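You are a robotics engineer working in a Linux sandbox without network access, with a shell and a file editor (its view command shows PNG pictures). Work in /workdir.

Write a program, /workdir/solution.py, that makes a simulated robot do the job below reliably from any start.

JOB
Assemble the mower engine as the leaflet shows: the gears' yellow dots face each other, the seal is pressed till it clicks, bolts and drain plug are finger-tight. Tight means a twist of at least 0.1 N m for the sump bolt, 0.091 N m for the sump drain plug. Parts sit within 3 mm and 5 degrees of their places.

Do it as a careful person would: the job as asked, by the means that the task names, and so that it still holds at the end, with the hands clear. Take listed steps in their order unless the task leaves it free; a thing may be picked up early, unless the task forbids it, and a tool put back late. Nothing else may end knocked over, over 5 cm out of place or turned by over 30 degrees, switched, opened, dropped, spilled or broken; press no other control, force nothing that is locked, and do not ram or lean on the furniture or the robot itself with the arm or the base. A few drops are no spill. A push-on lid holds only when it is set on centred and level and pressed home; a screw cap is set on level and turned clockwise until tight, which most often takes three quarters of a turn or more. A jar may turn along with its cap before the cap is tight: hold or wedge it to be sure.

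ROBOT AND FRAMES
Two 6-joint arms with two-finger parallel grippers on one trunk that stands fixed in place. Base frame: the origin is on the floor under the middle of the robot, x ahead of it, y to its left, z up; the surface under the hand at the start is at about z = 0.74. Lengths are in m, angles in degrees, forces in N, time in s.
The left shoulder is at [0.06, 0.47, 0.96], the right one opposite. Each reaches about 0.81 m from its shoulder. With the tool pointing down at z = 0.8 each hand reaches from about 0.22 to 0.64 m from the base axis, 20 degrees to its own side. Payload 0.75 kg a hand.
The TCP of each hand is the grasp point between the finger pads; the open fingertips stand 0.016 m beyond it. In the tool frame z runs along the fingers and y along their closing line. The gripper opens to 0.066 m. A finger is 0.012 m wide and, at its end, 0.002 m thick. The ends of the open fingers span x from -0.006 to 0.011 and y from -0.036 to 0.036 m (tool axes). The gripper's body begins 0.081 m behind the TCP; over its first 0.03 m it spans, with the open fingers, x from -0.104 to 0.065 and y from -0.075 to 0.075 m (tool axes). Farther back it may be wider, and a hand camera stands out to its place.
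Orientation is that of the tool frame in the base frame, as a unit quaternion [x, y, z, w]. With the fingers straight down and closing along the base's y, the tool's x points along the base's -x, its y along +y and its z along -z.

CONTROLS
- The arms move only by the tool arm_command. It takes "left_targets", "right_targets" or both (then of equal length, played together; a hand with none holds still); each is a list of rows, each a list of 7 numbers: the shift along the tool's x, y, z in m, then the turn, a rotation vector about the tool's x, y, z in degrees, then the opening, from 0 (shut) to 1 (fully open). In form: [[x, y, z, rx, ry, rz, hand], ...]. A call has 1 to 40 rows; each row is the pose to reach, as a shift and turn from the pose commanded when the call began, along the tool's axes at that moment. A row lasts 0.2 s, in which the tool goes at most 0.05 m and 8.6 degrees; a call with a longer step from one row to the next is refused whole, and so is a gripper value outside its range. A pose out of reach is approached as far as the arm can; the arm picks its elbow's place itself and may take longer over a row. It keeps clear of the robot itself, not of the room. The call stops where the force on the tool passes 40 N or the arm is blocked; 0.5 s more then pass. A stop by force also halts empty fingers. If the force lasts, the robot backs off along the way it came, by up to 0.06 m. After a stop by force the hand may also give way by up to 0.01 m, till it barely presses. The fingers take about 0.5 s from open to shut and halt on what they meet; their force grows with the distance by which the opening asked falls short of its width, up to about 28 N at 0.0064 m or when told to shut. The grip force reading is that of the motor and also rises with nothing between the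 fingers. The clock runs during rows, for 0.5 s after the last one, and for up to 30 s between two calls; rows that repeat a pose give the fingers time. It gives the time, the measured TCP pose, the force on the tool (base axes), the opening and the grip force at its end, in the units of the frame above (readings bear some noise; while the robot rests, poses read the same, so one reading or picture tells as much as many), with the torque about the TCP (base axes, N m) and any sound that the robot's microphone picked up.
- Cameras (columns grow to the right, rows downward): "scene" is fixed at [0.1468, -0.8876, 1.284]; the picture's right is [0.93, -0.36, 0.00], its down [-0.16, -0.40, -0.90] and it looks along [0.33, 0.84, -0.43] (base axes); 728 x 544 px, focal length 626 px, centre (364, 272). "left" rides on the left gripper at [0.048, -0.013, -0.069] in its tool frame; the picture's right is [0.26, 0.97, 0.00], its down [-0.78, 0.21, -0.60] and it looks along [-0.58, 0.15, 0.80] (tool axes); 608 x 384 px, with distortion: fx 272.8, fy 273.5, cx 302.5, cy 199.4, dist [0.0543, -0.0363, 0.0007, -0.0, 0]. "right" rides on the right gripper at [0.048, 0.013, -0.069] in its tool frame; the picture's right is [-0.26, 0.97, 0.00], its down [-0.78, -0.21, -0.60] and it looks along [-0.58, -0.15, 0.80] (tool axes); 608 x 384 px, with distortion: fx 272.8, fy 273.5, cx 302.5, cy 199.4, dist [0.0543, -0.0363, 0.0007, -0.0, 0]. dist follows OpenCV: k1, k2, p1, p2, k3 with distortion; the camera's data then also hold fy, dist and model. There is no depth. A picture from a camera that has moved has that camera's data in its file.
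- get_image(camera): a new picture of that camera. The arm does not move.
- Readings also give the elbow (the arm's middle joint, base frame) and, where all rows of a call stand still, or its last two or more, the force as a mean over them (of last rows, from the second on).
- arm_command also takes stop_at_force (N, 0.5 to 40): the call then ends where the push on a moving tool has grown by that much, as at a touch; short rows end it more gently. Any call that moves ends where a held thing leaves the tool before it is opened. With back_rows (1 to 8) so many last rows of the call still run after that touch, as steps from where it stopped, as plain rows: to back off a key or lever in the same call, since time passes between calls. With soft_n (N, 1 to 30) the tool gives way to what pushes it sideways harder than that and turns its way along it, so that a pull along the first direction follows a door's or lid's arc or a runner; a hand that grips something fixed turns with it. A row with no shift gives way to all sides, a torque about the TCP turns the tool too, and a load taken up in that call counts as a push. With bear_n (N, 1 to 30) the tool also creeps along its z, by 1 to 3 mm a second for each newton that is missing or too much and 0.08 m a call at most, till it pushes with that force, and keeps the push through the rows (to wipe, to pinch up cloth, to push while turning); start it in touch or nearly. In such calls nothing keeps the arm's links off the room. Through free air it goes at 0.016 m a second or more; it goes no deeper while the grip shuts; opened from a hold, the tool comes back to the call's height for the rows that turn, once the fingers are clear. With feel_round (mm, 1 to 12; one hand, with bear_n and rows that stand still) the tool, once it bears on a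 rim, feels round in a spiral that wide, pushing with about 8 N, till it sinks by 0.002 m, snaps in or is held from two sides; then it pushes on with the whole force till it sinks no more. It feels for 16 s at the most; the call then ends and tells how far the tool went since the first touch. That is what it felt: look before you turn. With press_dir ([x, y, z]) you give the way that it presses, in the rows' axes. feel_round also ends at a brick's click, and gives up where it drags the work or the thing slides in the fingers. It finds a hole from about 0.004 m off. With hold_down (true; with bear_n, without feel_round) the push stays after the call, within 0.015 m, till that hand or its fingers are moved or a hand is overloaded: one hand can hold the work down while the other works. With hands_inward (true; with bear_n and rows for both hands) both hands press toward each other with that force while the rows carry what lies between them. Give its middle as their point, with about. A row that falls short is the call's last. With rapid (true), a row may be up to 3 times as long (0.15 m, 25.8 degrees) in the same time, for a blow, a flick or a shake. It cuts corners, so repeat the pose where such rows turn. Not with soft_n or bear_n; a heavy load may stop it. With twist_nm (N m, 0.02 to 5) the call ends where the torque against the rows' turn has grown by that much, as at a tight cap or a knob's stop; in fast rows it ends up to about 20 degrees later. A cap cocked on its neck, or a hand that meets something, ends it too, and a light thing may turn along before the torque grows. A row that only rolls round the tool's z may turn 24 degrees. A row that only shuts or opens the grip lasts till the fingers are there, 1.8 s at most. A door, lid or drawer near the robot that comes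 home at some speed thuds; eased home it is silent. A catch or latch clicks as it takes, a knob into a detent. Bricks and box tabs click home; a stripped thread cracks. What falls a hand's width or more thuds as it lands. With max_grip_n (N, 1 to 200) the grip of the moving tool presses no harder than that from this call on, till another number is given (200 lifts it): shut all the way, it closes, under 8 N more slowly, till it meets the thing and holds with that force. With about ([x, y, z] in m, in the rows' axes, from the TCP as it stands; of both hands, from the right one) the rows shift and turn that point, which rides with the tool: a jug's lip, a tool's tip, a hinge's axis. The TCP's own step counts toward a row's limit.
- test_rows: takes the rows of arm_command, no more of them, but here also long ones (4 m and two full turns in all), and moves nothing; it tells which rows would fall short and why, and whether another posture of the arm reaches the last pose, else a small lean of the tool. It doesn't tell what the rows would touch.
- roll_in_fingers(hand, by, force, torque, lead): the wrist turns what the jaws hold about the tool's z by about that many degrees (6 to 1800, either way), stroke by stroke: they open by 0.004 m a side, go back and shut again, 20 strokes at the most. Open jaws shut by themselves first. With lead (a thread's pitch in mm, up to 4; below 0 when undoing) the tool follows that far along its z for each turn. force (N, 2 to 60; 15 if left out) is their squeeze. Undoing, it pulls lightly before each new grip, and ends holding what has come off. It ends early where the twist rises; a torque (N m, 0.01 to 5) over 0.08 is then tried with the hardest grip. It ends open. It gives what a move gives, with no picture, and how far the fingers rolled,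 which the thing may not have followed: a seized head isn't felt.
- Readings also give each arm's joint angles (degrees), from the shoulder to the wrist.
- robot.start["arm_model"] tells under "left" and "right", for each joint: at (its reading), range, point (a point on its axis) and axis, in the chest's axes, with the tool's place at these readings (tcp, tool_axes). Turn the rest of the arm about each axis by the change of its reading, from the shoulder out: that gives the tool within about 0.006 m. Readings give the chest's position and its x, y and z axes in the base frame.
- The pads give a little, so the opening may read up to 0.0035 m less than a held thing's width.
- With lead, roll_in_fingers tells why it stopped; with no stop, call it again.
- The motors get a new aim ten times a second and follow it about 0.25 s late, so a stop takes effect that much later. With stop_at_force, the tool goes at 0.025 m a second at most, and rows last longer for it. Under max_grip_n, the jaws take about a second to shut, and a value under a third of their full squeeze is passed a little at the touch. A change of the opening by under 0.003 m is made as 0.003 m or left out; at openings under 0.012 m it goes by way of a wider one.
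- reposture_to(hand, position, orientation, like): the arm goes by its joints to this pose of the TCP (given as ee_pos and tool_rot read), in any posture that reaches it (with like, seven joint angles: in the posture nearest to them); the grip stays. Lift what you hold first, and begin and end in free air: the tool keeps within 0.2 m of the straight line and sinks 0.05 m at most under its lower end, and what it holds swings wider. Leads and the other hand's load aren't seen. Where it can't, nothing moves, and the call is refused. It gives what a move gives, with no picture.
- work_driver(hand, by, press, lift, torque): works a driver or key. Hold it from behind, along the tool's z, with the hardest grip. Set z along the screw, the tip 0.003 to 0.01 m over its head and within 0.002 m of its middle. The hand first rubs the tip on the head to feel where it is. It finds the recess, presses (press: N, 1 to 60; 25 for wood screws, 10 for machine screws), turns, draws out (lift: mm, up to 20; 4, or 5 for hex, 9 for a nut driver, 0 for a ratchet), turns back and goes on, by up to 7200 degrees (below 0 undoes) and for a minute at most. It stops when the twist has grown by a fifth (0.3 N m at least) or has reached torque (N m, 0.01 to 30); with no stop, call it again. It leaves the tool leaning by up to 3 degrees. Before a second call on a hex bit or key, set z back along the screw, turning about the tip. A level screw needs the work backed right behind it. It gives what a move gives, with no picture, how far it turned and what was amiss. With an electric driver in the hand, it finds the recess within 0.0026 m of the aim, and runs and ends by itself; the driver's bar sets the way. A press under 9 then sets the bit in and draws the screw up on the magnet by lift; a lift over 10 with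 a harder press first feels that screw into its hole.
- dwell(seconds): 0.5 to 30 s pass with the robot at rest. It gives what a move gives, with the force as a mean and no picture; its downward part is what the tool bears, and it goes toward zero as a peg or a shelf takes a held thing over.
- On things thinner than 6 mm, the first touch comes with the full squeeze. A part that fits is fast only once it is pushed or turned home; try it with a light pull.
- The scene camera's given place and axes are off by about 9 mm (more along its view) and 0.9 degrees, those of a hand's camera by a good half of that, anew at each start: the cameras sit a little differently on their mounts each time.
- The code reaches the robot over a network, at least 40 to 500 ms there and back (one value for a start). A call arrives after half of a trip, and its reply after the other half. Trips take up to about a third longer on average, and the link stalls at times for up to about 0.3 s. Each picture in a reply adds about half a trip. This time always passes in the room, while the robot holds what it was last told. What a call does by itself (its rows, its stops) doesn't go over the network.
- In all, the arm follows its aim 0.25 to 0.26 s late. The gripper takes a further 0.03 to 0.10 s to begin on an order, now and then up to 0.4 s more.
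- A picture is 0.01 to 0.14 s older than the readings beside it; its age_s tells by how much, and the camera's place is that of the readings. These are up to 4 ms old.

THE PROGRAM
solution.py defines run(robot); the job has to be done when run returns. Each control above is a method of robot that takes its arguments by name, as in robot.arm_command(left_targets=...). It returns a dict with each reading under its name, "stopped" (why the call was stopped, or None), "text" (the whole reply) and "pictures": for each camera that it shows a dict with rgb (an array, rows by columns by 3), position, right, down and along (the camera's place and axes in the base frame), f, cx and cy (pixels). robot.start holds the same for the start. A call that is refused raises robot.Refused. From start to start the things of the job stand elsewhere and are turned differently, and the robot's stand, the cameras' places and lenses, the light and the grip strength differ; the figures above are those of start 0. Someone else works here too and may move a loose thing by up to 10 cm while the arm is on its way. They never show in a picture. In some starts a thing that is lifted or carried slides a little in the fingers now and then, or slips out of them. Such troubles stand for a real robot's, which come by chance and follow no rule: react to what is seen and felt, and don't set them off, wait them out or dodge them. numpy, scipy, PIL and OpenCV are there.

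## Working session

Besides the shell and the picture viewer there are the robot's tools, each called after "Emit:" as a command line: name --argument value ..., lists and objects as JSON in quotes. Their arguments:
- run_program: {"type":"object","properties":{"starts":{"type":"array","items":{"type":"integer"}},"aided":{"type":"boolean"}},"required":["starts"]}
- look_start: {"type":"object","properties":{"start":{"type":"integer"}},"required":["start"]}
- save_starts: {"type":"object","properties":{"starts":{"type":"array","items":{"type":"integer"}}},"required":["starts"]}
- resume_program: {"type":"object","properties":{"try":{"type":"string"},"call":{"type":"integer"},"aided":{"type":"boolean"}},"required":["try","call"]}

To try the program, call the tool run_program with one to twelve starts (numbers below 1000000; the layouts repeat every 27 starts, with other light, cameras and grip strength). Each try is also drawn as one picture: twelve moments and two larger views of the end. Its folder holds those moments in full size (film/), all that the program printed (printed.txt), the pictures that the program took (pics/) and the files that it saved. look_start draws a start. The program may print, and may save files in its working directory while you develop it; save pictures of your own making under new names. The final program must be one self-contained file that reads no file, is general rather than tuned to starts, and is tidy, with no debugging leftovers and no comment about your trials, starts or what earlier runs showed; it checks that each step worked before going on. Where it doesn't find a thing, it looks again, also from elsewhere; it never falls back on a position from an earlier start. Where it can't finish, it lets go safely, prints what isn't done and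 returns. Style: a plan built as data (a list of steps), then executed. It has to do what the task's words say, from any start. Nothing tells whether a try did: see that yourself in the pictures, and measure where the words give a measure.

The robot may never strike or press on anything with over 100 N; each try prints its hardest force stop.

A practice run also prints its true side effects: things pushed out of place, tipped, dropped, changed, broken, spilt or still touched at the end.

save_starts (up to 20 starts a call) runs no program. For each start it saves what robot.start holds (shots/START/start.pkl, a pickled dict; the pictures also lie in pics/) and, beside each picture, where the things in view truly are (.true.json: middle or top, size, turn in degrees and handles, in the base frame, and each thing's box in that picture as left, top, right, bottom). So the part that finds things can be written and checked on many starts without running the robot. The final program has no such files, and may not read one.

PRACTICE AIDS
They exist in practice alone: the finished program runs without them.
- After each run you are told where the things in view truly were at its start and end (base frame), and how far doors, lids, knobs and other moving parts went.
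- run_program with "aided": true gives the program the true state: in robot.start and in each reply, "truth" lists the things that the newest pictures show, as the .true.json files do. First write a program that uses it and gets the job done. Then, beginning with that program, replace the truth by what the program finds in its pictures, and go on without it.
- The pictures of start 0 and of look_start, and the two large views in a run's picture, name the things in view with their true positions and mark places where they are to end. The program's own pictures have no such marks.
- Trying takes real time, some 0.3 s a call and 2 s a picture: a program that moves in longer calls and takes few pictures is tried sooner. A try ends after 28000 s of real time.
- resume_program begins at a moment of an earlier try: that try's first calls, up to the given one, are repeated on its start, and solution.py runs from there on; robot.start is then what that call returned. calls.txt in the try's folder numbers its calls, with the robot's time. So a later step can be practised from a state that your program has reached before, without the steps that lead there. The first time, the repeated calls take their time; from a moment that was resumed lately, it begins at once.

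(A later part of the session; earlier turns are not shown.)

```bash
cd /workdir/dev/src; sed -n 1,400p j_shop.py
```

```text
# ---------------------------------------------------------------------------- the work

PAD, TIP = np.array([4, 0, 13]) * MM, np.array([4, 0, 15]) * MM
SEEN, PLAIN, FLUSH = 0.62, 0.85, 2 * MM


def slacks(sideways, height, tilt, spin):
    """Weights for a nudge, from how much is allowed in mm and degrees."""
    return np.diag(1 / np.r_[np.array([sideways, sideways, height]) * MM, np.array([tilt, tilt, spin]) * DEG])


def stroke_for(tool):
    """How far the fingers can roll a hexagon in one go."""
    return (120 if tool[2, 2] < -np.cos(7 * DEG) else 60) * DEG


class Load:
    """A thing in the fingers."""

    def __init__(self, arm, thing, hold, grip):
        self.arm, self.thing, self.hold, self.origin = arm, thing, hold, thing.T
        self.score, self.usual, self.doubtful = 1.2, 1.2, False
        inside = inverse(arm.tool) @ thing.T
        pinched = carry(inside, carry(grip, PAD))
        if not hold.roll:
            inside = turned(inside, righting(inside[:3, 2], unit(inside[:3, 2] * [1, 0, 1])), pinched)
        if thing.kind in THREADED:
            inside = spun(inside, wrap(bearing(inside[1, :2]) - 90 * DEG, 60 * DEG))
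        self.inside = self.at_first = shifted(inside, [0, -pinched[1], 0])

    @property
    def T(self):
        return self.arm.tool @ self.inside

    @property
    def grip(self):
        return inverse(self.inside)

    @property
    def lost(self):
        return self.score < 0.5 or self.arm.width < (0.75 * self.hold.width - 1.5) * MM

    def tool_for(self, T):
        return T @ self.grip

    def tool_to_rest(self, T):
        """The tool's pose for setting it down. If it has swung too far, the bench has to turn it back."""
        return T @ inverse(self.at_first) if self.arm.joints_for(self.tool_for(T)) is None else self.tool_for(T)

    def measure(self, others, doubt=0.93, earlier=None):
        """Looks how the thing lies in the fingers; under this share of its usual score, also whether it has slid or swung."""
        view = self.arm.look()
        views = [view]
        if earlier:
            earlier.T = view.T
            views.append(earlier)
        axes, pinch, own = view.tool[:3, :3], carry(view.tool, PAD), self.T[:3, 2]

        def merit(fit):
            """The farther off a fit is, the better it has to be."""
            moved = norm(self.thing.at(fit[1]).points(50) - self.thing.at(self.T).points(50)).mean()
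            return fit[0] - min(moved / (16 * MM), 0.27)

        def drawn(T):
            thing, lever = self.thing.at(T), T[:3, 3] - pinch
            likely = np.vstack([freedom((0.7, 0.3, 0.7), (2 if thing.kind == 'gasket' else 0.5, 2, 0), axes, lever),
                                np.r_[np.cross(own, lever), own] * DEG])
            thing.T = refine(T, sightings(thing, views, others, 8 * MM), likely, (5, 3, 2, 1.5, 1.5))
            return rate(thing, sightings(thing, views, others), others), thing.T

        (score, T), self.doubtful = drawn(self.T), False
        if score < doubt * self.usual:
            sights = sightings(self.thing.at(self.T), views, others, 25 * MM)
            swings = [axes[:, 1] * a for a in range(-32, 33, 4)]
            if self.thing.kind == 'gasket':
                swings += [axis * a for axis in (own, axes[:, 0]) for a in range(-12, 13, 2)]
            slides = np.array([np.r_[axes @ [x, 0, z], 0, 0, 0] for x in range(-9, 10) for z in range(-10, 11)]) * MM
            guesses = [search([turned(self.T, rot(swing * DEG), pinch)], sights, slides, 1.5 * MM) for swing in swings]
            fits = [drawn(drawn(guess)[1]) for guess, _ in sorted(guesses, key=lambda guess: -guess[1])[:5]]
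            other = max(fits, key=lambda fit: fit[0])  #dev
            note('slid?', score, other[0], gap(self.inside, inverse(view.tool) @ other[1]) / SCALE) if other[0] > score + 0.1 else 0  #dev
            score, T = max([(score, T), *fits], key=merit)
            self.doubtful = any(fit[0] > score + 0.1 for fit in fits)
        note('measure', self.thing.kind, gap(self.inside, inverse(view.tool) @ T) / SCALE, score, self.arm.width / MM, view=view, things=[self.thing.at(T), self.thing.at(self.T)])  #dev
        self.score, self.usual = score, max(score, self.usual)
        if score > 0.5:
            self.inside = inverse(view.tool) @ T
        return view

    def check(self, others):
        before, view = self.inside, self.measure(others)
        if self.thing.kind in SLIM and (self.doubtful or self.score < 0.5 or norm(gap(before, self.inside)[:3]) > 1.5 * MM):
            # What lies behind a slim part may be taken for it, but not in two pictures from different heights.
            self.inside = before
            self.arm.lift(15 * MM)
            self.measure(others, earlier=view)
        if self.lost:
            raise Trouble('the %s is not in the fingers' % self.thing.kind)


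class Shop:
    """The two arms and what is known of the things on the bench."""

    def __init__(self, robot):
        self.robot = robot
        self.arms = [Arm(robot, hand) for hand in ('left', 'right')]
        self.things, self.mounted, self.bench, self.surveys = [], [], None, 0
        self.busy, self.load, self.views, self.strokes = None, None, [], 16

    @property
    def loose(self):
        return [thing for thing in self.things if thing.kind not in FIXTURES and thing not in self.mounted]

    def others(self, without):
        return [thing for thing in self.things if thing is not without]

    def relief(self, without=None):
        """The other things, as the hand has to keep clear of them. It may touch what the thin washer lies on."""
        thin = without and without.kind == 'washer'
        return Relief([other.at(shifted(other.T, -UP * 4 * MM)) if thin and rests_on(without, other) else other
                       for other in self.others(without)])

    def place_of(self, step, height):
        for thing in self.things:
            if thing.kind == 'crankcase':
                return thing.T @ pose(np.r_[step.at, height] * MM, rot_z(step.turn))
        raise Trouble('the crankcase is not to be seen')

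    # ------------------------------------------------------------------------ getting about

    def move(self, arm, goal, opening=None):
        """Brings an arm to these readings by a way that is clear of everything, and sets the fingers once it is up."""
        load, opening = self.load if self.load and self.load.arm is arm else None, arm.opening if opening is None else opening
        relief, points = self.relief(load and load.thing), hand_points(max(arm.width, opening))
        if load:
            points = np.vstack([points, load.thing.at(load.inside).points(400)])

        def room(way):
            return relief.room(np.array([arm.tool_pose(q) for q in way]), points, 0.6, 12 * MM)

        def across(i, j, arch):
            t = np.linspace(0, 1, int(np.abs((up[i] - down[j]) * [3, 3, 2, 1, 1, 0.7]).sum() / (5 * DEG)) + 3)[:, None]
            return up[i] + (down[j] - up[i]) * t - np.sin(np.pi * t) * SHOULDER * arch * 5 * DEG

        if arm is not self.busy:
            # A stop of the other arm may have reset this one's commanded pose.
            self.busy, arm.sure = arm, False
        arm.resume()
        if load and arm.strained:
            self.draw_in()
        up, down = arm.ladder(arm.q), arm.ladder(goal)
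        rungs = [range(room(ladder).argmax(), len(ladder), 2) for ladder in (up, down)]
        best = -1.0, None
        for choice in sorted(itertools.product(*rungs, (0, 1, 2, 4)), key=lambda c: c[0] + c[1] + 2.5 * c[2]):
            best = max(best, (room(across(*choice)).min(), choice))
            if best[0] > 11 * MM:
                break
        note('move', arm.hand, best) if best[0] < 11 * MM else 0  #dev
        if best[0] < 2 * MM:
            raise Trouble('there is no clear way for the %s arm' % arm.hand)
        i, j, _ = best[1]
        rising, over, sinking = (arm.paced(way, pace) if len(way) > 1 else []
                                 for way, pace in ((up[:i + 1], 0.55), (across(*best[1]), 1.0), (down[j::-1], 0.55)))
        onward = over + sinking + [goal]
        for path, fingers in [(rising, arm.opening), (onward, opening)] if rising and opening > arm.opening else [(rising + onward, opening)]:
            if not arm.follow(path, opening=fingers):
                raise Trouble('the %s arm was stopped on its way' % arm.hand)

    def draw_in(self):
        """Hauls the load toward the shoulder, high enough to pass over what is in the way."""
        arm, relief = self.load.arm, self.relief(self.load.thing)
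        inward, points = unit((arm.chain.shoulder - arm.tool[:3, 3]) * [1, 1, 0]), self.load.thing.at(self.load.inside).points()
        for rise in np.arange(30, 150, 10) * MM:
            way = np.array([shifted(arm.tool, UP * rise + inward * step * MM) for step in range(-10, 120, 10)])
            if relief.room(way, points, 0.6, 12 * MM).min() > 11 * MM:
                break
        arm.haul(shifted(arm.tool, UP * rise))

    def travel(self, arm, T, opening=None):
        """Brings a tool to a pose, with the other arm out of the way."""
        goal = arm.joints_for(T)
        if goal is None:
            raise Trouble('the %s arm does not reach' % arm.hand)
        self.park([other for other in self.arms if other is not arm])
        self.move(arm, goal, opening)

    def stand_over(self, point, tip, opening, rise, without=None, rolling=False, shunned=()):
        """Brings a point of a hand over a point, as upright as it reaches; returns the arm and its pose down there."""
        relief, options = self.relief(without), []
        stances = [(0, turn) for turn in range(-150, 151, 15)] + list(itertools.product(range(2, 33, 2), (0, -15, 15, -30, 30)))
        for arm, (slant, turn) in itertools.product(self.arms, np.array(stances) * DEG):
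            axes = tool_axes(bearing(point - arm.chain.shoulder) + turn, slant)
            # Slanting fingers dip as they roll.
            tool = pose(point + UP * rolling * np.sin(slant) * 10 * MM, axes) @ pose(-tip)
            sweep = np.array([spun(tool, side * stroke_for(tool) / 2) for side in ((-1, 0, 1) if rolling else (0,))])
            cost = awkwardness(arm, sweep, rise, relief, opening).max() + slant / (4 * DEG) + abs(turn) / (90 * DEG)
            cost += sum(12 * np.exp(-norm(carry(tool, arm.mount[:3, 3]) - view.eye) / (60 * MM)) for view in shunned)
            options.append((cost + 0.5 * (arm is not self.busy), arm, tool))
        cost, arm, tool = cheapest(options)
        note('stand', arm.hand, cost, float(np.arccos(-tool[2, 2]) / DEG))  #dev
        if not np.isfinite(cost):
            raise Trouble('no hand reaches the engine')
        self.travel(arm, shifted(tool, UP * rise), opening)
        return arm, tool

    def park(self, arms):
        for arm in sorted(arms, key=lambda arm: -arm.side * arm.tool[1, 3]):
            if np.abs(arm.q - station(arm, *PARK))[:5].max() > 5 * DEG:
                self.move(arm, station(arm, *PARK))

    # ------------------------------------------------------------------------ looking

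    def survey(self):
        """Pictures of the whole bench from both hands, each time from other places."""
        aside = np.array([3, 0, 0, 0, 0, 12]) * DEG * (0, 1, -1, 2, -2)[self.surveys % 5]
        views, self.surveys = [], self.surveys + 1
        self.park(self.arms)
        for arm in self.arms:
            for place in SURVEY:
                self.move(arm, np.clip(station(arm, *place) + aside, Chain.LOW, Chain.HIGH), OPEN)
                views.append(arm.look())
            self.park([arm])
        return views

    def get_ready(self):
        views = self.survey()
        while calibrate(self.arms, views) < 20:
            if self.surveys == 3:
                raise Trouble('the grain of the bench does not show')
            views += self.survey()
        for arm in self.arms:
            find_fingertips(arm, views)
        self.views, (self.things, self.bench) = views, find_all(views, EVERYTHING, [])
        keep(self, views)  #dev

    def take_stock(self):
        """Looks the bench over again, and seeks the things that are not where they were."""
        views = self.survey()
        for thing in self.loose:
            seen = fit(thing, views, self.things)
            note('stock', thing.kind, thing.middle, seen.score) if seen.score < 0.9 else 0  #dev
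            if seen.score > 0.8:
                thing.T = seen.T
            else:
                self.things.remove(thing)
        missing = Counter(EVERYTHING) - Counter(thing.kind for thing in self.things)
        found = find_all(views, list(missing.elements()), self.things, self.bench)[0]
        note('found', *[(t.kind, t.middle / MM, float(lean(t.T) / DEG), t.score) for t in found])  #dev
        self.things += found
        keep(self, views)  #dev

    def seek(self, thing):
        """Finds a thing that has been pushed about, from those places of the survey that show its spot best."""
        others, views = self.others(thing), []
        for view in sorted((sight.view for sight in sightings(thing, self.views, others)), key=self.views.index):
            self.park([arm for arm in self.arms if arm is not view.arm])
            self.move(view.arm, view.q)
            carried = [self.load.thing.at(self.load.T).points(20)] if self.load and self.load.arm is view.arm else []
            views.append(view.arm.look(carried))
        found, _ = find_all(views, [thing.kind], others, self.bench, thing.middle[:2] - 0.12, (0.24, 0.24))
        note('sought', thing.middle / MM, *[(t.kind, t.middle / MM, float(lean(t.T) / DEG), t.score) for t in found], view=views[0], things=found)  #dev
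        if not found:
            raise Trouble('the %s has rolled away' % thing.kind)
        thing.T = found[0].T

    def recognise(self, arm, thing):
        """Looks whether a thing is still about where it was, and notes more exactly where."""
        view = arm.look()
        seen = fit(thing, [view], self.things, 3 * MM, respin=False)
        if seen.score < 0.85:
            other = fit(thing, [view], self.things, 12 * MM)
            seen = other if other.score > seen.score + 0.1 else seen
        note('recognise', thing.kind, gap(thing.T, seen.T) / SCALE, seen.score, view=view, things=[seen])  #dev
        if seen.score > SEEN:
            thing.T = seen.T
        elif visible(thing.points(60), view, self.others(thing)).mean() > 0.3:
            raise Trouble('the %s is not where it was' % thing.kind)

    def gauge(self, step, thing):
        """Looks how high a part stands over its seat; from elsewhere too, if that is not plain to see."""
        seat, others, views = self.place_of(step, step.seat), self.others(thing), []
        there = thing.at(spun(seat, bearing((inverse(seat) @ thing.T)[:, 0])))
        ahead = np.array([-0.6, 0, 0.8]) * max(65 * MM, 1.3 * thing.radius)
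        for attempt in range(3):
            if attempt or step.kind in BROAD:
                self.stand_over(there.middle, ahead, OPEN, 0.0, shunned=views)
            views.append(self.busy.look())
            highest = step.mouths[0] if attempt == 2 else step.release
            seen = fit_on_axis(there, views, others, max(highest - step.seat, 24) * MM)
            proud = (carry(seen.T, feet(step.kind))[:, 2] - seat[2, 3]).max()
            note('gauge', thing.kind, gap(seat, seen.T) / SCALE, proud / MM, seen.score, view=views[-1], things=[seen])  #dev
            if seen.score > PLAIN and (attempt or not FLUSH < proud < 2 * FLUSH):
                break
        if seen.score < (0.8 if step.kind in BROAD else SEEN):
            self.mounted.remove(thing)
            raise Trouble('the %s does not show in its place' % step.kind)
        thing.T = seen.T
        return proud

    # ------------------------------------------------------------------------ handling

    def close_on(self, thing, pick):
        """From right above, goes down to a thing and grips it."""
        arm, tool = pick.arm, thing.T @ pick.grip
        near = shifted(tool, UP * np.clip(thing.points()[:, 2].max() - carry(tool, PAD)[2] + 5 * MM, 8 * MM, 22 * MM))
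        arm.glide(near)
        arm.settle(near, carry(near, PAD), slacks(1, 1.5, 1.5, 1.5), 5)
        if pick.hold.floor < 0:
            # A thin thing may need the fingertips right on the bench, but they must not drag there.
            arm.poise(tool, carry(tool, PAD), slacks(0.8, 1.2, 1, 1))
            arm.dip(arm.tool[2, 3] - tool[2, 3] + 0.7 * MM)
            note('touch', gap(arm.tool, tool) / SCALE, arm.force)  #dev
            arm.relax()
        else:
            arm.glide(tool, 0.03)
            arm.settle(tool, carry(tool, PAD), slacks(1, 0.7, 1.5, 1.5), 6)
        note('at grip', gap(arm.tool, tool) / SCALE)  #dev
        if norm(carry(arm.tool, PAD) - carry(tool, PAD)) > 4 * MM:
            raise Trouble('the %s hand does not get down to the %s' % (arm.hand, thing.kind))
        self.recognise(arm, thing)
        if norm(carry(thing.T @ pick.grip, PAD) - carry(tool, PAD)) > 4 * MM:
            raise Trouble('the %s has moved under the fingers' % thing.kind)
        if thing.kind in GENTLE:
            arm.pinch(GENTLE[thing.kind])
        else:
            arm.grip(0.0)
        arm.burden = BURDENS.get(thing.kind, 0.0)
        self.load = Load(arm, thing, pick.hold, squared(pick.grip, pick.hold))
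        note('shut', arm.width / MM, arm.reply[arm.hand + '_finger_force'], gap(inverse(pick.grip), self.load.inside) / SCALE)  #dev

    def take(self, thing, pick):
        arm, relief = pick.arm, self.relief(thing)
        widths = np.minimum(pick.hold.across * MM + np.array([12, 9, 6]) * MM, OPEN)
        _, opening = cheapest((awkwardness(arm, thing.T @ pick.grip[None], HOVER, relief, w)[0] - w / (8 * MM), w) for w in widths)
        self.travel(arm, shifted(thing.T @ pick.grip, UP * HOVER), opening)
        self.recognise(arm, thing)
        self.close_on(thing, pick)
        if arm.strained:
            self.draw_in()
        else:
            arm.lift(HOVER)
        self.load.check(self.others(thing))

    def let_go(self, rise):
        load, arm = self.load, self.load.arm
        arm.relax()
        load.thing.T, self.load, arm.burden = load.T, None, 0.0
        arm.grip(min(max(load.hold.across * MM, arm.width) + 5 * MM, OPEN))
        arm.lift(rise)

    def put_down(self, T):
        load, arm = self.load, self.load.arm
        self.travel(arm, shifted(load.tool_to_rest(T), UP * HOVER))
        load.measure(self.others(load.thing))
        tool = load.tool_to_rest(T)
        arm.glide(shifted(tool, UP * 6 * MM))
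        arm.settle(shifted(tool, UP * 6 * MM), T[:3, 3], slacks(1.5, 2, 1, 3), 3)
        arm.glide(shifted(tool, UP * -1 * MM), 0.02, free=False)
        note('down', gap(load.T, T) / SCALE)  #dev
        self.let_go(HOVER)
        load.thing.T = pose([*load.thing.T[:2, 3], T[2, 3]], T[:3, :3])

    def lay_aside(self):
        """Sets the load down on a free place, or else where it came from."""
        load = self.load
        spot = None if load.thing.kind in BROAD else Routes(self, step_of(load.thing), load.thing).stopover(load.arm, load.grip, load.hold)[1]
        self.put_down(load.origin if spot is None else spot)

    def easiest(self, thing):
        return easy_picks(self.arms, thing, self.relief(thing))[0]

    def shift(self, thing):
        """Moves a thing to a free place."""
        pick = self.easiest(thing)
        if not np.isfinite(pick.cost):
            raise Trouble('no hand gets at the %s' % thing.kind)
        self.take(thing, pick)
        self.lay_aside()
        self.recognise(self.busy, thing)

    def uncover(self, thing):
        """Lays aside what lies on a thing."""
        for other in self.loose:
            if rests_on(other, thing):
                self.shift(other)

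    def bring(self, routes, detour):
        """Carries the load over its place and returns its pose for letting go; or sets it down for a better grip."""
        load, arm = self.load, self.load.arm
        for _ in range(4):
            grip = load.grip
            cost, goal = routes.seating(arm, grip, load.hold)
            onward, spot = routes.stopover(arm, grip, load.hold) if cost > routes.least + detour else (np.inf, None)
            if onward + detour < cost:
                self.put_down(spot)
                return self.recognise(arm, load.thing)
            if not np.isfinite(cost):
                break
```

```bash
cd /workdir/dev/src; sed -n 401,760p j_shop.py
```

```text
            self.travel(arm, shifted(load.tool_for(goal), UP * routes.rise))
            load.check(self.others(load.thing))
            if norm(gap(grip, load.grip)[3:]) < 3 * DEG:
                return goal
        raise Trouble('the %s lies badly in the fingers' % load.thing.kind)

    def push(self, routes):
        """Makes one stroke with the bolt in the hand, and looks where the thing has got to; returns the stroke's way."""
        load, arm, thing = self.load, self.load.arm, routes.target
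        _, start, way = routes.pushing(arm, load.grip)
        if start is None:
            raise Trouble('the bolt lies badly in the fingers')
        tool = load.tool_for(start)
        note('stroke of', _, start[:3, 3] / MM, way / MM, float(lean(start) / DEG), float(np.arccos(-tool[2, 2]) / DEG))  #dev
        for rise, speed, slack in ((routes.rise, 0.06, slacks(1, 2, 2, 3)), (0, 0.03, slacks(1.2, 0.8, 2, 3))):
            arm.glide(shifted(tool, UP * rise), speed)
            arm.settle(shifted(tool, UP * rise), start[:3, 3] + UP * rise, slack, 5)
        note('behind', gap(load.T, start) / SCALE, arm.force, view=arm.look(), things=[thing, load.thing.at(load.T)])  #dev
        arm.glide(shifted(tool, way), 0.02, free=False)
        note('raked', gap(load.T, shifted(start, way)) / SCALE, arm.force, view=arm.look(), things=[load.thing.at(load.T)])  #dev
        arm.lift(routes.rise)
        load.check(self.others(load.thing))
        thing.T = shifted(thing.T, way - unit(way) * 8 * MM)
        self.seek(thing)
        return unit(way)

    def rake(self, thing):
        """Pushes a thing out of a corner with the tip of a bolt; says whether there was a way to."""
        bolts, last = [other for other in self.loose if other.kind == 'bolt' and other is not thing], np.zeros(3)
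        for detour in DETOUR * np.arange(1, 9):
            if not bolts or not self.strokes or self.easiest(thing).cost < TIGHT:
                break
            bolt = self.load.thing if self.load else min(bolts, key=lambda bolt: self.easiest(bolt).cost)
            routes = Raking(self, bolt, thing, last)
            pick = None if self.load else routes.best_pick(detour)
            note('rake with', routes.least, 'now', self.easiest(thing).cost, *((pick.arm.hand, pick.cost, pick.hold) if pick else ()))  #dev
            if (pick.cost if pick else routes.least) > HOPELESS:
                break
            if pick:
                self.take(bolt, pick)
            if self.bring(routes, detour) is not None:
                self.strokes -= 1
                last = self.push(routes)
        if self.load:
            self.lay_aside()
        return last.any()

    def dislodge(self, thing):
        """Rakes at a thing, or else clears a neighbour away, or else the thing itself; says whether any of it could be done."""
        if self.rake(thing):
            return True
        near = [other for other in self.loose if other.kind not in BROAD and 0 < norm(other.middle - thing.middle) < 0.12]
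        for other in [*near, thing]:
            if self.easiest(other).cost < (HOPELESS if other is thing else CORNERED):
                self.shift(other)
                return True
        return False

    def make_room(self):
        """Moves those parts to free places that the hands would hardly get at once the cover is on."""
        closed, troubled = [Thing(step.kind, self.place_of(step, step.seat)) for step in PLAN if step.kind in ('cover', 'bolt')], False

        def hemmed_in(thing):
            relief = Relief(closed + [other for other in self.others(thing) if other.kind not in BROAD])
            return thing.kind not in BROAD and easy_picks(self.arms, thing, relief)[0].cost > TIGHT

        for _ in range(2 * ATTEMPTS):
            try:
                self.free_hands()
                if troubled:
                    self.take_stock()
                costs, troubled = {thing: self.easiest(thing).cost for thing in filter(hemmed_in, self.loose)}, False
                note('hemmed in', *[(t.kind, t.middle / MM, c) for t, c in costs.items()]) if costs else 0  #dev
                if min(costs.values(), default=np.inf) < CORNERED:
                    self.shift(min(costs, key=costs.get))
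                elif not any(map(self.dislodge, sorted(costs, key=costs.get))):
                    return
            except Trouble as trouble:
                troubled = self.mishap(trouble)

    def fetch(self, step):
        """Brings a part for this step over its place; returns its pose for letting go."""
        parts = [thing for thing in self.loose if thing.kind == step.kind]
        for thing in parts:
            self.uncover(thing)
        cost, thing = cheapest((self.easiest(thing).cost, thing) for thing in parts)
        if cost > CORNERED and step.kind not in BROAD:
            self.dislodge(thing)
        for detour in DETOUR * np.array([1, 4, 8, 100]):
            options = [Routes(self, step, thing) for thing in parts]
            pick, routes = min(((routes.best_pick(detour), routes) for routes in options), key=lambda option: option[0].cost)
            note('pick', step.kind, pick.arm.hand, pick.cost, pick.hold, float(np.arccos(-(routes.thing.T @ pick.grip)[2, 2]) / DEG))  #dev
            if not np.isfinite(pick.cost):
                break
            self.take(routes.thing, pick)
            goal, parts = self.bring(routes, detour), [routes.thing]
            if goal is not None:
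                return goal
        raise Trouble('no hand can bring the %s to its place' % step.kind)

    # ------------------------------------------------------------------------ fitting

    def mount(self, step):
        if all(thing.kind != step.kind for thing in self.loose):
            # What is nowhere on the bench may be in its place.
            self.things.append(Thing(step.kind, self.place_of(step, step.seat)))
            return self.mounted.append(self.things[-1])
        goal = self.fetch(step)
        Insertion(self, step, goal).run()
        self.mounted.append(self.load.thing)
        self.let_go(max(HOVER, clearance(step, step.release)))

    def screw(self, step, thing, proud):
        """Turns a hexagon clockwise, stroke by stroke, till the wrist twice in a row feels it tight."""
        hold, seat, tip = HOLDS[step.kind][0], self.place_of(step, step.seat), np.array([0, 0, 11 * MM])
        opening = (hold.across + 7) * MM
        arm, home = self.stand_over(carry(seat, UP * (hold.floor + 5.5) * MM), tip, opening, HOVER + proud, thing, True)
        stroke = stroke_for(home)
        arm.glide(spun(shifted(home, UP * (proud + 14 * MM)), -stroke / 2))
        tight = 0
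        for count in range(int(10 * 360 * DEG / stroke)):
            tool = spun(shifted(home, UP * max(proud - THREAD * count * stroke / (360 * DEG), 0)), -stroke / 2)
            if count == 0 or not arm.sure:
                arm.glide(tool, 0.03)
            arm.settle(tool, carry(tool, tip), slacks(1.6, 1.5, 4, 4), 3)
            before = arm.q[5]  #dev
            tight = 0 if arm.roll(stroke, 0.0, twist_nm=0.15) else tight + 1
            gripped = 0.75 * hold.width < arm.width / MM < hold.across + 1
            note('stroke', count, (arm.q[5] - before) / DEG, arm.width / MM, gap(arm.tool, tool)[:3] / MM, arm.force) if tight or not gripped or count % 8 == 0 else 0  #dev
            if tight:
                arm.grip(opening)
            else:
                arm.roll(-stroke, opening)
            if tight == 2 or not gripped:
                break
        arm.glide(shifted(home, UP * HOVER))
        if tight < 2 or not gripped:
            raise Trouble('the %s does not get tight' % step.kind)

    def touch(self, point, proud, opening, rise, thing):
        """Sets the fingertips on a thing that is so much higher than a point; returns the arm and its pose at the point."""
        arm, tool = self.stand_over(point, TIP, opening, rise, thing)
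        # Of slanting fingertips only one corner bears.
        tool = tool @ pose([-5 * MM * np.tanh(np.arccos(min(-tool[2, 2], 1)) / (3 * DEG)), 0, 0])
        arm.settle(shifted(tool, UP * rise), point + UP * rise, slacks(1, 2, 1, 3), 4)
        arm.poise(shifted(tool, UP * proud), point + UP * proud, slacks(0.7, 1.5, 1, 3), 6 * MM)
        arm.dip(arm.tool[2, 3] - tool[2, 3] - proud + 2 * MM)
        note('touched', gap(tool, arm.tool) / SCALE, arm.force)  #dev
        return arm, tool

    def press(self, step, thing, proud):
        """Presses a part home with the fingertips."""
        top = carry(self.place_of(step, step.seat), UP * thing.shape.high[2])
        rise = max(HOVER, proud + 14 * MM, clearance(step, step.seat + thing.shape.high[2] / MM))
        arm, home = self.touch(top, max(proud, 0), PRESSING[step.kind] * MM, rise, thing)
        arm.shove(shifted(home, -UP * 3 * MM), 32 if step.kind == 'seal' else 26 if step.finish else 14)
        if step.finish and arm.tool[2, 3] > home[2, 3] + 2.5 * MM:
            # A part that is cocked comes free as it is turned to and fro under the fingers.
            for turn in np.array([25, -25, 0]) * DEG:
                arm.bear(turned(shifted(home, UP * (arm.tool[2, 3] - home[2, 3])), rot(home[:3, 2] * turn), carry(arm.tool, TIP)), -UP * 12)
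                note('twisted', gap(home, arm.tool) / SCALE, arm.force)  #dev
            arm.mishaps.append(home)
        note('pressed', gap(home, arm.tool) / SCALE, arm.force)  #dev
        arm.relax()
        arm.glide(shifted(home, UP * rise))

    def coax(self, step, thing, proud):
        """Slides the gasket about under a fingertip, till an eye that rests on its dowel drops over it."""
        eyes, pins = (carry(T, feet(step.kind)) for T in (thing.T, self.place_of(step, step.seat)))
        k = max((0, 1), key=lambda k: (eyes[k, 2] > pins[k, 2] + proud / 2, -norm((eyes[k] - pins[k])[:2])))
        arm, tool = self.touch(eyes[k] + unit(eyes[1 - k] - eyes[k]) * 8.5 * MM + UP * thing.shape.high[2], 0.0, 0.0, HOVER, thing)
        way = (pins[k] - eyes[k]) * [1, 1, 0] - UP * 4 * MM
        ring = [way + level(turn) * min(0.6 + turn / 5, 2.5) * MM for turn in np.arange(0, 15, 0.6)]
        arm.follow(arm.readings([shifted(tool, by) for by in [way * t - UP * 4 * MM * (1 - t) for t in eased(8)] + ring]), free=False)
        note('coaxed', k, way / MM, gap(tool, arm.tool) / SCALE, arm.force)  #dev
        arm.glide(shifted(tool, way + UP * HOVER))

    def secure(self, step, thing):
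        """Finishes a part that has been set in; says whether it is home, or has to be set in anew."""
        flush = FLUSH * (2.25 if step.kind == 'seal' else 1.75 if step.kind in (*THREADED, 'gasket') else 1.25)
        proud, remedy = self.gauge(step, thing), step.finish or REMEDIES.get(step.kind)

        def silent():
            return step.kind == 'seal' and not any(arm.clicks for arm in self.arms)

        for count in range(5 if step.kind == 'gasket' else 2):
            if remedy and (proud > flush or silent() or (step.finish and not count)):
                getattr(self, remedy)(step, thing, proud)
                proud = self.gauge(step, thing)
        seat = self.place_of(step, step.seat)
        spin = bearing((inverse(seat) @ thing.T)[:, 0])
        if proud < flush and not silent() and (abs(spin) < 3 * DEG or step.kind not in KEYED):
            thing.T = spun(seat, spin)
            return True
        if step.finish:
            raise Trouble('the %s does not go home' % step.kind)
        return False

    # ------------------------------------------------------------------------ the job

    def free_hands(self):
        """Sets down what a hand may still hold; returns the load that it has lost."""
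        if self.load:
            self.load.measure(self.others(self.load.thing))
            if self.load.arm.width > 2 * MM and not (self.load.lost and self.load.thing.kind in GENTLE):
                self.lay_aside()
        lost, self.load = self.load, None
        for arm in self.arms:
            arm.burden = 0.0
        return lost

    def mishap(self, trouble):
        """Notes where something went wrong, so that the next try goes another way."""
        note('TROUBLE', trouble)  #dev
        print('Trouble: %s.' % trouble)
        self.busy.mishaps.append(self.busy.tool)
        return True

    def carry_out(self, number, step):
        troubled = False
        if step.kind == 'gasket':
            self.make_room()
        for arm in self.arms:
            arm.clicks, arm.mishaps = 0, []
        for _ in range(ATTEMPTS):
            try:
                lost = self.free_hands()
                if lost and norm((lost.T - self.place_of(step, 0))[:2, 3]) < 15 * MM:
                    # It may have dropped into its place.
                    lost.thing.T = lost.T
                    self.mounted.append(lost.thing)
                if len(self.mounted) == number:
                    if troubled:
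                        self.take_stock()
                    self.mount(step)
                if self.secure(step, self.mounted[number]):
                    return
                note('AGAIN')  #dev
                self.mounted.pop()
                troubled = False
            except Trouble as trouble:
                troubled = self.mishap(trouble)
        raise Trouble('the %s could not be fitted' % step.kind)


class Insertion:
    """Leads the load down its axis to the pose for letting go."""

    def __init__(self, shop, step, goal):
        self.load, self.arm, self.others = shop.load, shop.load.arm, shop.others(shop.load.thing)
        self.step, self.goal, self.feet = step, goal, feet(step.kind)
        self.slack = slacks(0.5, 1.2, *((0.5, 0.25) if step.kind in BROAD else (1, 1 if step.kind in KEYED else 4)))

    def part_at(self, height):
        return shifted(self.goal, UP * (height - self.step.release) * MM)

    def tool_at(self, height):
        return self.load.tool_for(self.part_at(height))

    @property
    def height(self):
        return (carry(self.load.T, self.feet)[:, 2].max() - self.goal[2, 3]) / MM + self.step.release

    @property
    def astray(self):
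        return norm((carry(self.load.T, self.feet) - carry(self.goal, self.feet))[:, :2]).max()

    def lower(self, mouth, aside):
        """Aims at a mouth, or so much beside it, and dips the part in."""
        part = spun(shifted(self.part_at(mouth), aside), aside[0] / (60 * MM) * (mouth == DOWEL_END))
        self.arm.poise(self.load.tool_for(part), carry(part, self.feet.mean(0)), self.slack)
        note('over mouth', gap(self.load.T, part) / SCALE)  #dev
        self.arm.dip((self.height - max(mouth - 8, self.step.release - 2.5)) * MM)
        note('dipped', self.height - mouth, gap(self.load.T, self.part_at(self.height)) / SCALE, self.arm.force)  #dev

    def enters(self, mouth, attempt):
        """Tries a mouth, each time a little elsewhere; says whether the part is in it."""
        arm, step = self.arm, self.step
        if attempt:
            arm.glide(shifted(arm.tool, UP * max(mouth + 5 - self.height, 1) * MM), 0.03)
            if step.kind in SLIM:
                self.load.check(self.others)
        if self.height > mouth + 2 or attempt:
            self.lower(mouth, level(attempt * 137.5 * DEG) * np.sqrt(max(attempt - 1, 0)) * 0.6 * MM)
        inside = max(mouth - 4, step.release + 2)
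        if step.kind not in SLIM:
            arm.shove(self.tool_at(inside - 0.5), step.force)
            self.load.measure(self.others)
            return self.height < inside and self.astray < 6 * MM
        # Pushed hard against the rim, a slim part would keel over in the fingers.
        for depth, force in ((0.2 * (1 - attempt), 8), (1.5, step.force)):
            if self.height < mouth - depth:
                arm.shove(self.tool_at(inside - 0.5), min(force, step.force), 2.5 * MM)
        return self.height < inside and self.astray < 4 * MM and (step.kind != 'plug' or self.caught())

    def caught(self):
        """The plug has nothing to guide it, so it gets its first turn here; then it has to withstand a light pull."""
        arm, part = self.arm, self.part_at(self.height - 2.5)
        arm.follow(arm.readings([self.load.tool_for(spun(part, -FIRST_TURN * t)) for t in eased(10)]), free=False)
        before = self.height
        arm.glide(shifted(arm.tool, UP * 6 * MM), 0.02, free=False)
        note('pulled', self.height - before, self.arm.force)  #dev
        return self.height < before + 2

    def run(self):
        arm, step = self.arm, self.step
        if step.kind == 'gasket':
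            # It would buckle if it were pushed or pulled on its dowels in the grip.
            arm.glide(self.tool_at(step.mouths[0] + 8))
            self.load.check(self.others)
            return self.lower(step.mouths[0], np.zeros(3))
        for mouth in step.mouths:
            if not any(self.enters(mouth, attempt) or self.load.lost for attempt in range(10)):
                raise Trouble('the %s does not go in' % step.kind)
            if self.load.lost:
                return
        if self.height > step.release + 1.5 and step.kind != 'plug':
            arm.glide(self.tool_at(step.release - 3 * (step.release == step.seat)), 0.03, free=False)
            if step.release > CRANK_STEP:
                arm.settle(self.tool_at(step.release), self.goal[:3, 3], self.slack, 4)
            arm.shove(self.tool_at(step.release + 1.5), step.force)
        if step.kind == 'dowel':
            # It keeps the lean that it is left with.
            arm.settle(self.tool_at(self.height), carry(self.tool_at(self.height), PAD), slacks(0.6, 3, 3, 5), 4)
        note('seated', self.height - step.release, gap(self.load.T, self.part_at(self.height)) / SCALE, arm.force)  #dev


def run(robot):
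    shop, done = Shop(robot), 0
    try:
        shop.get_ready()
        for number, step in enumerate(PLAN):
            shop.carry_out(number, step)
            done += 1
    except (Trouble, robot.Refused) as trouble:
        print('Stopped, as %s. Not done: %s.' % (trouble, ', '.join(step.kind for step in PLAN[done:])))
    for tidy in (shop.free_hands, lambda: shop.park(shop.arms)):
        try:
            tidy()
        except (Trouble, robot.Refused) as trouble:
            print('The hands may not be clear, as %s.' % trouble)
```

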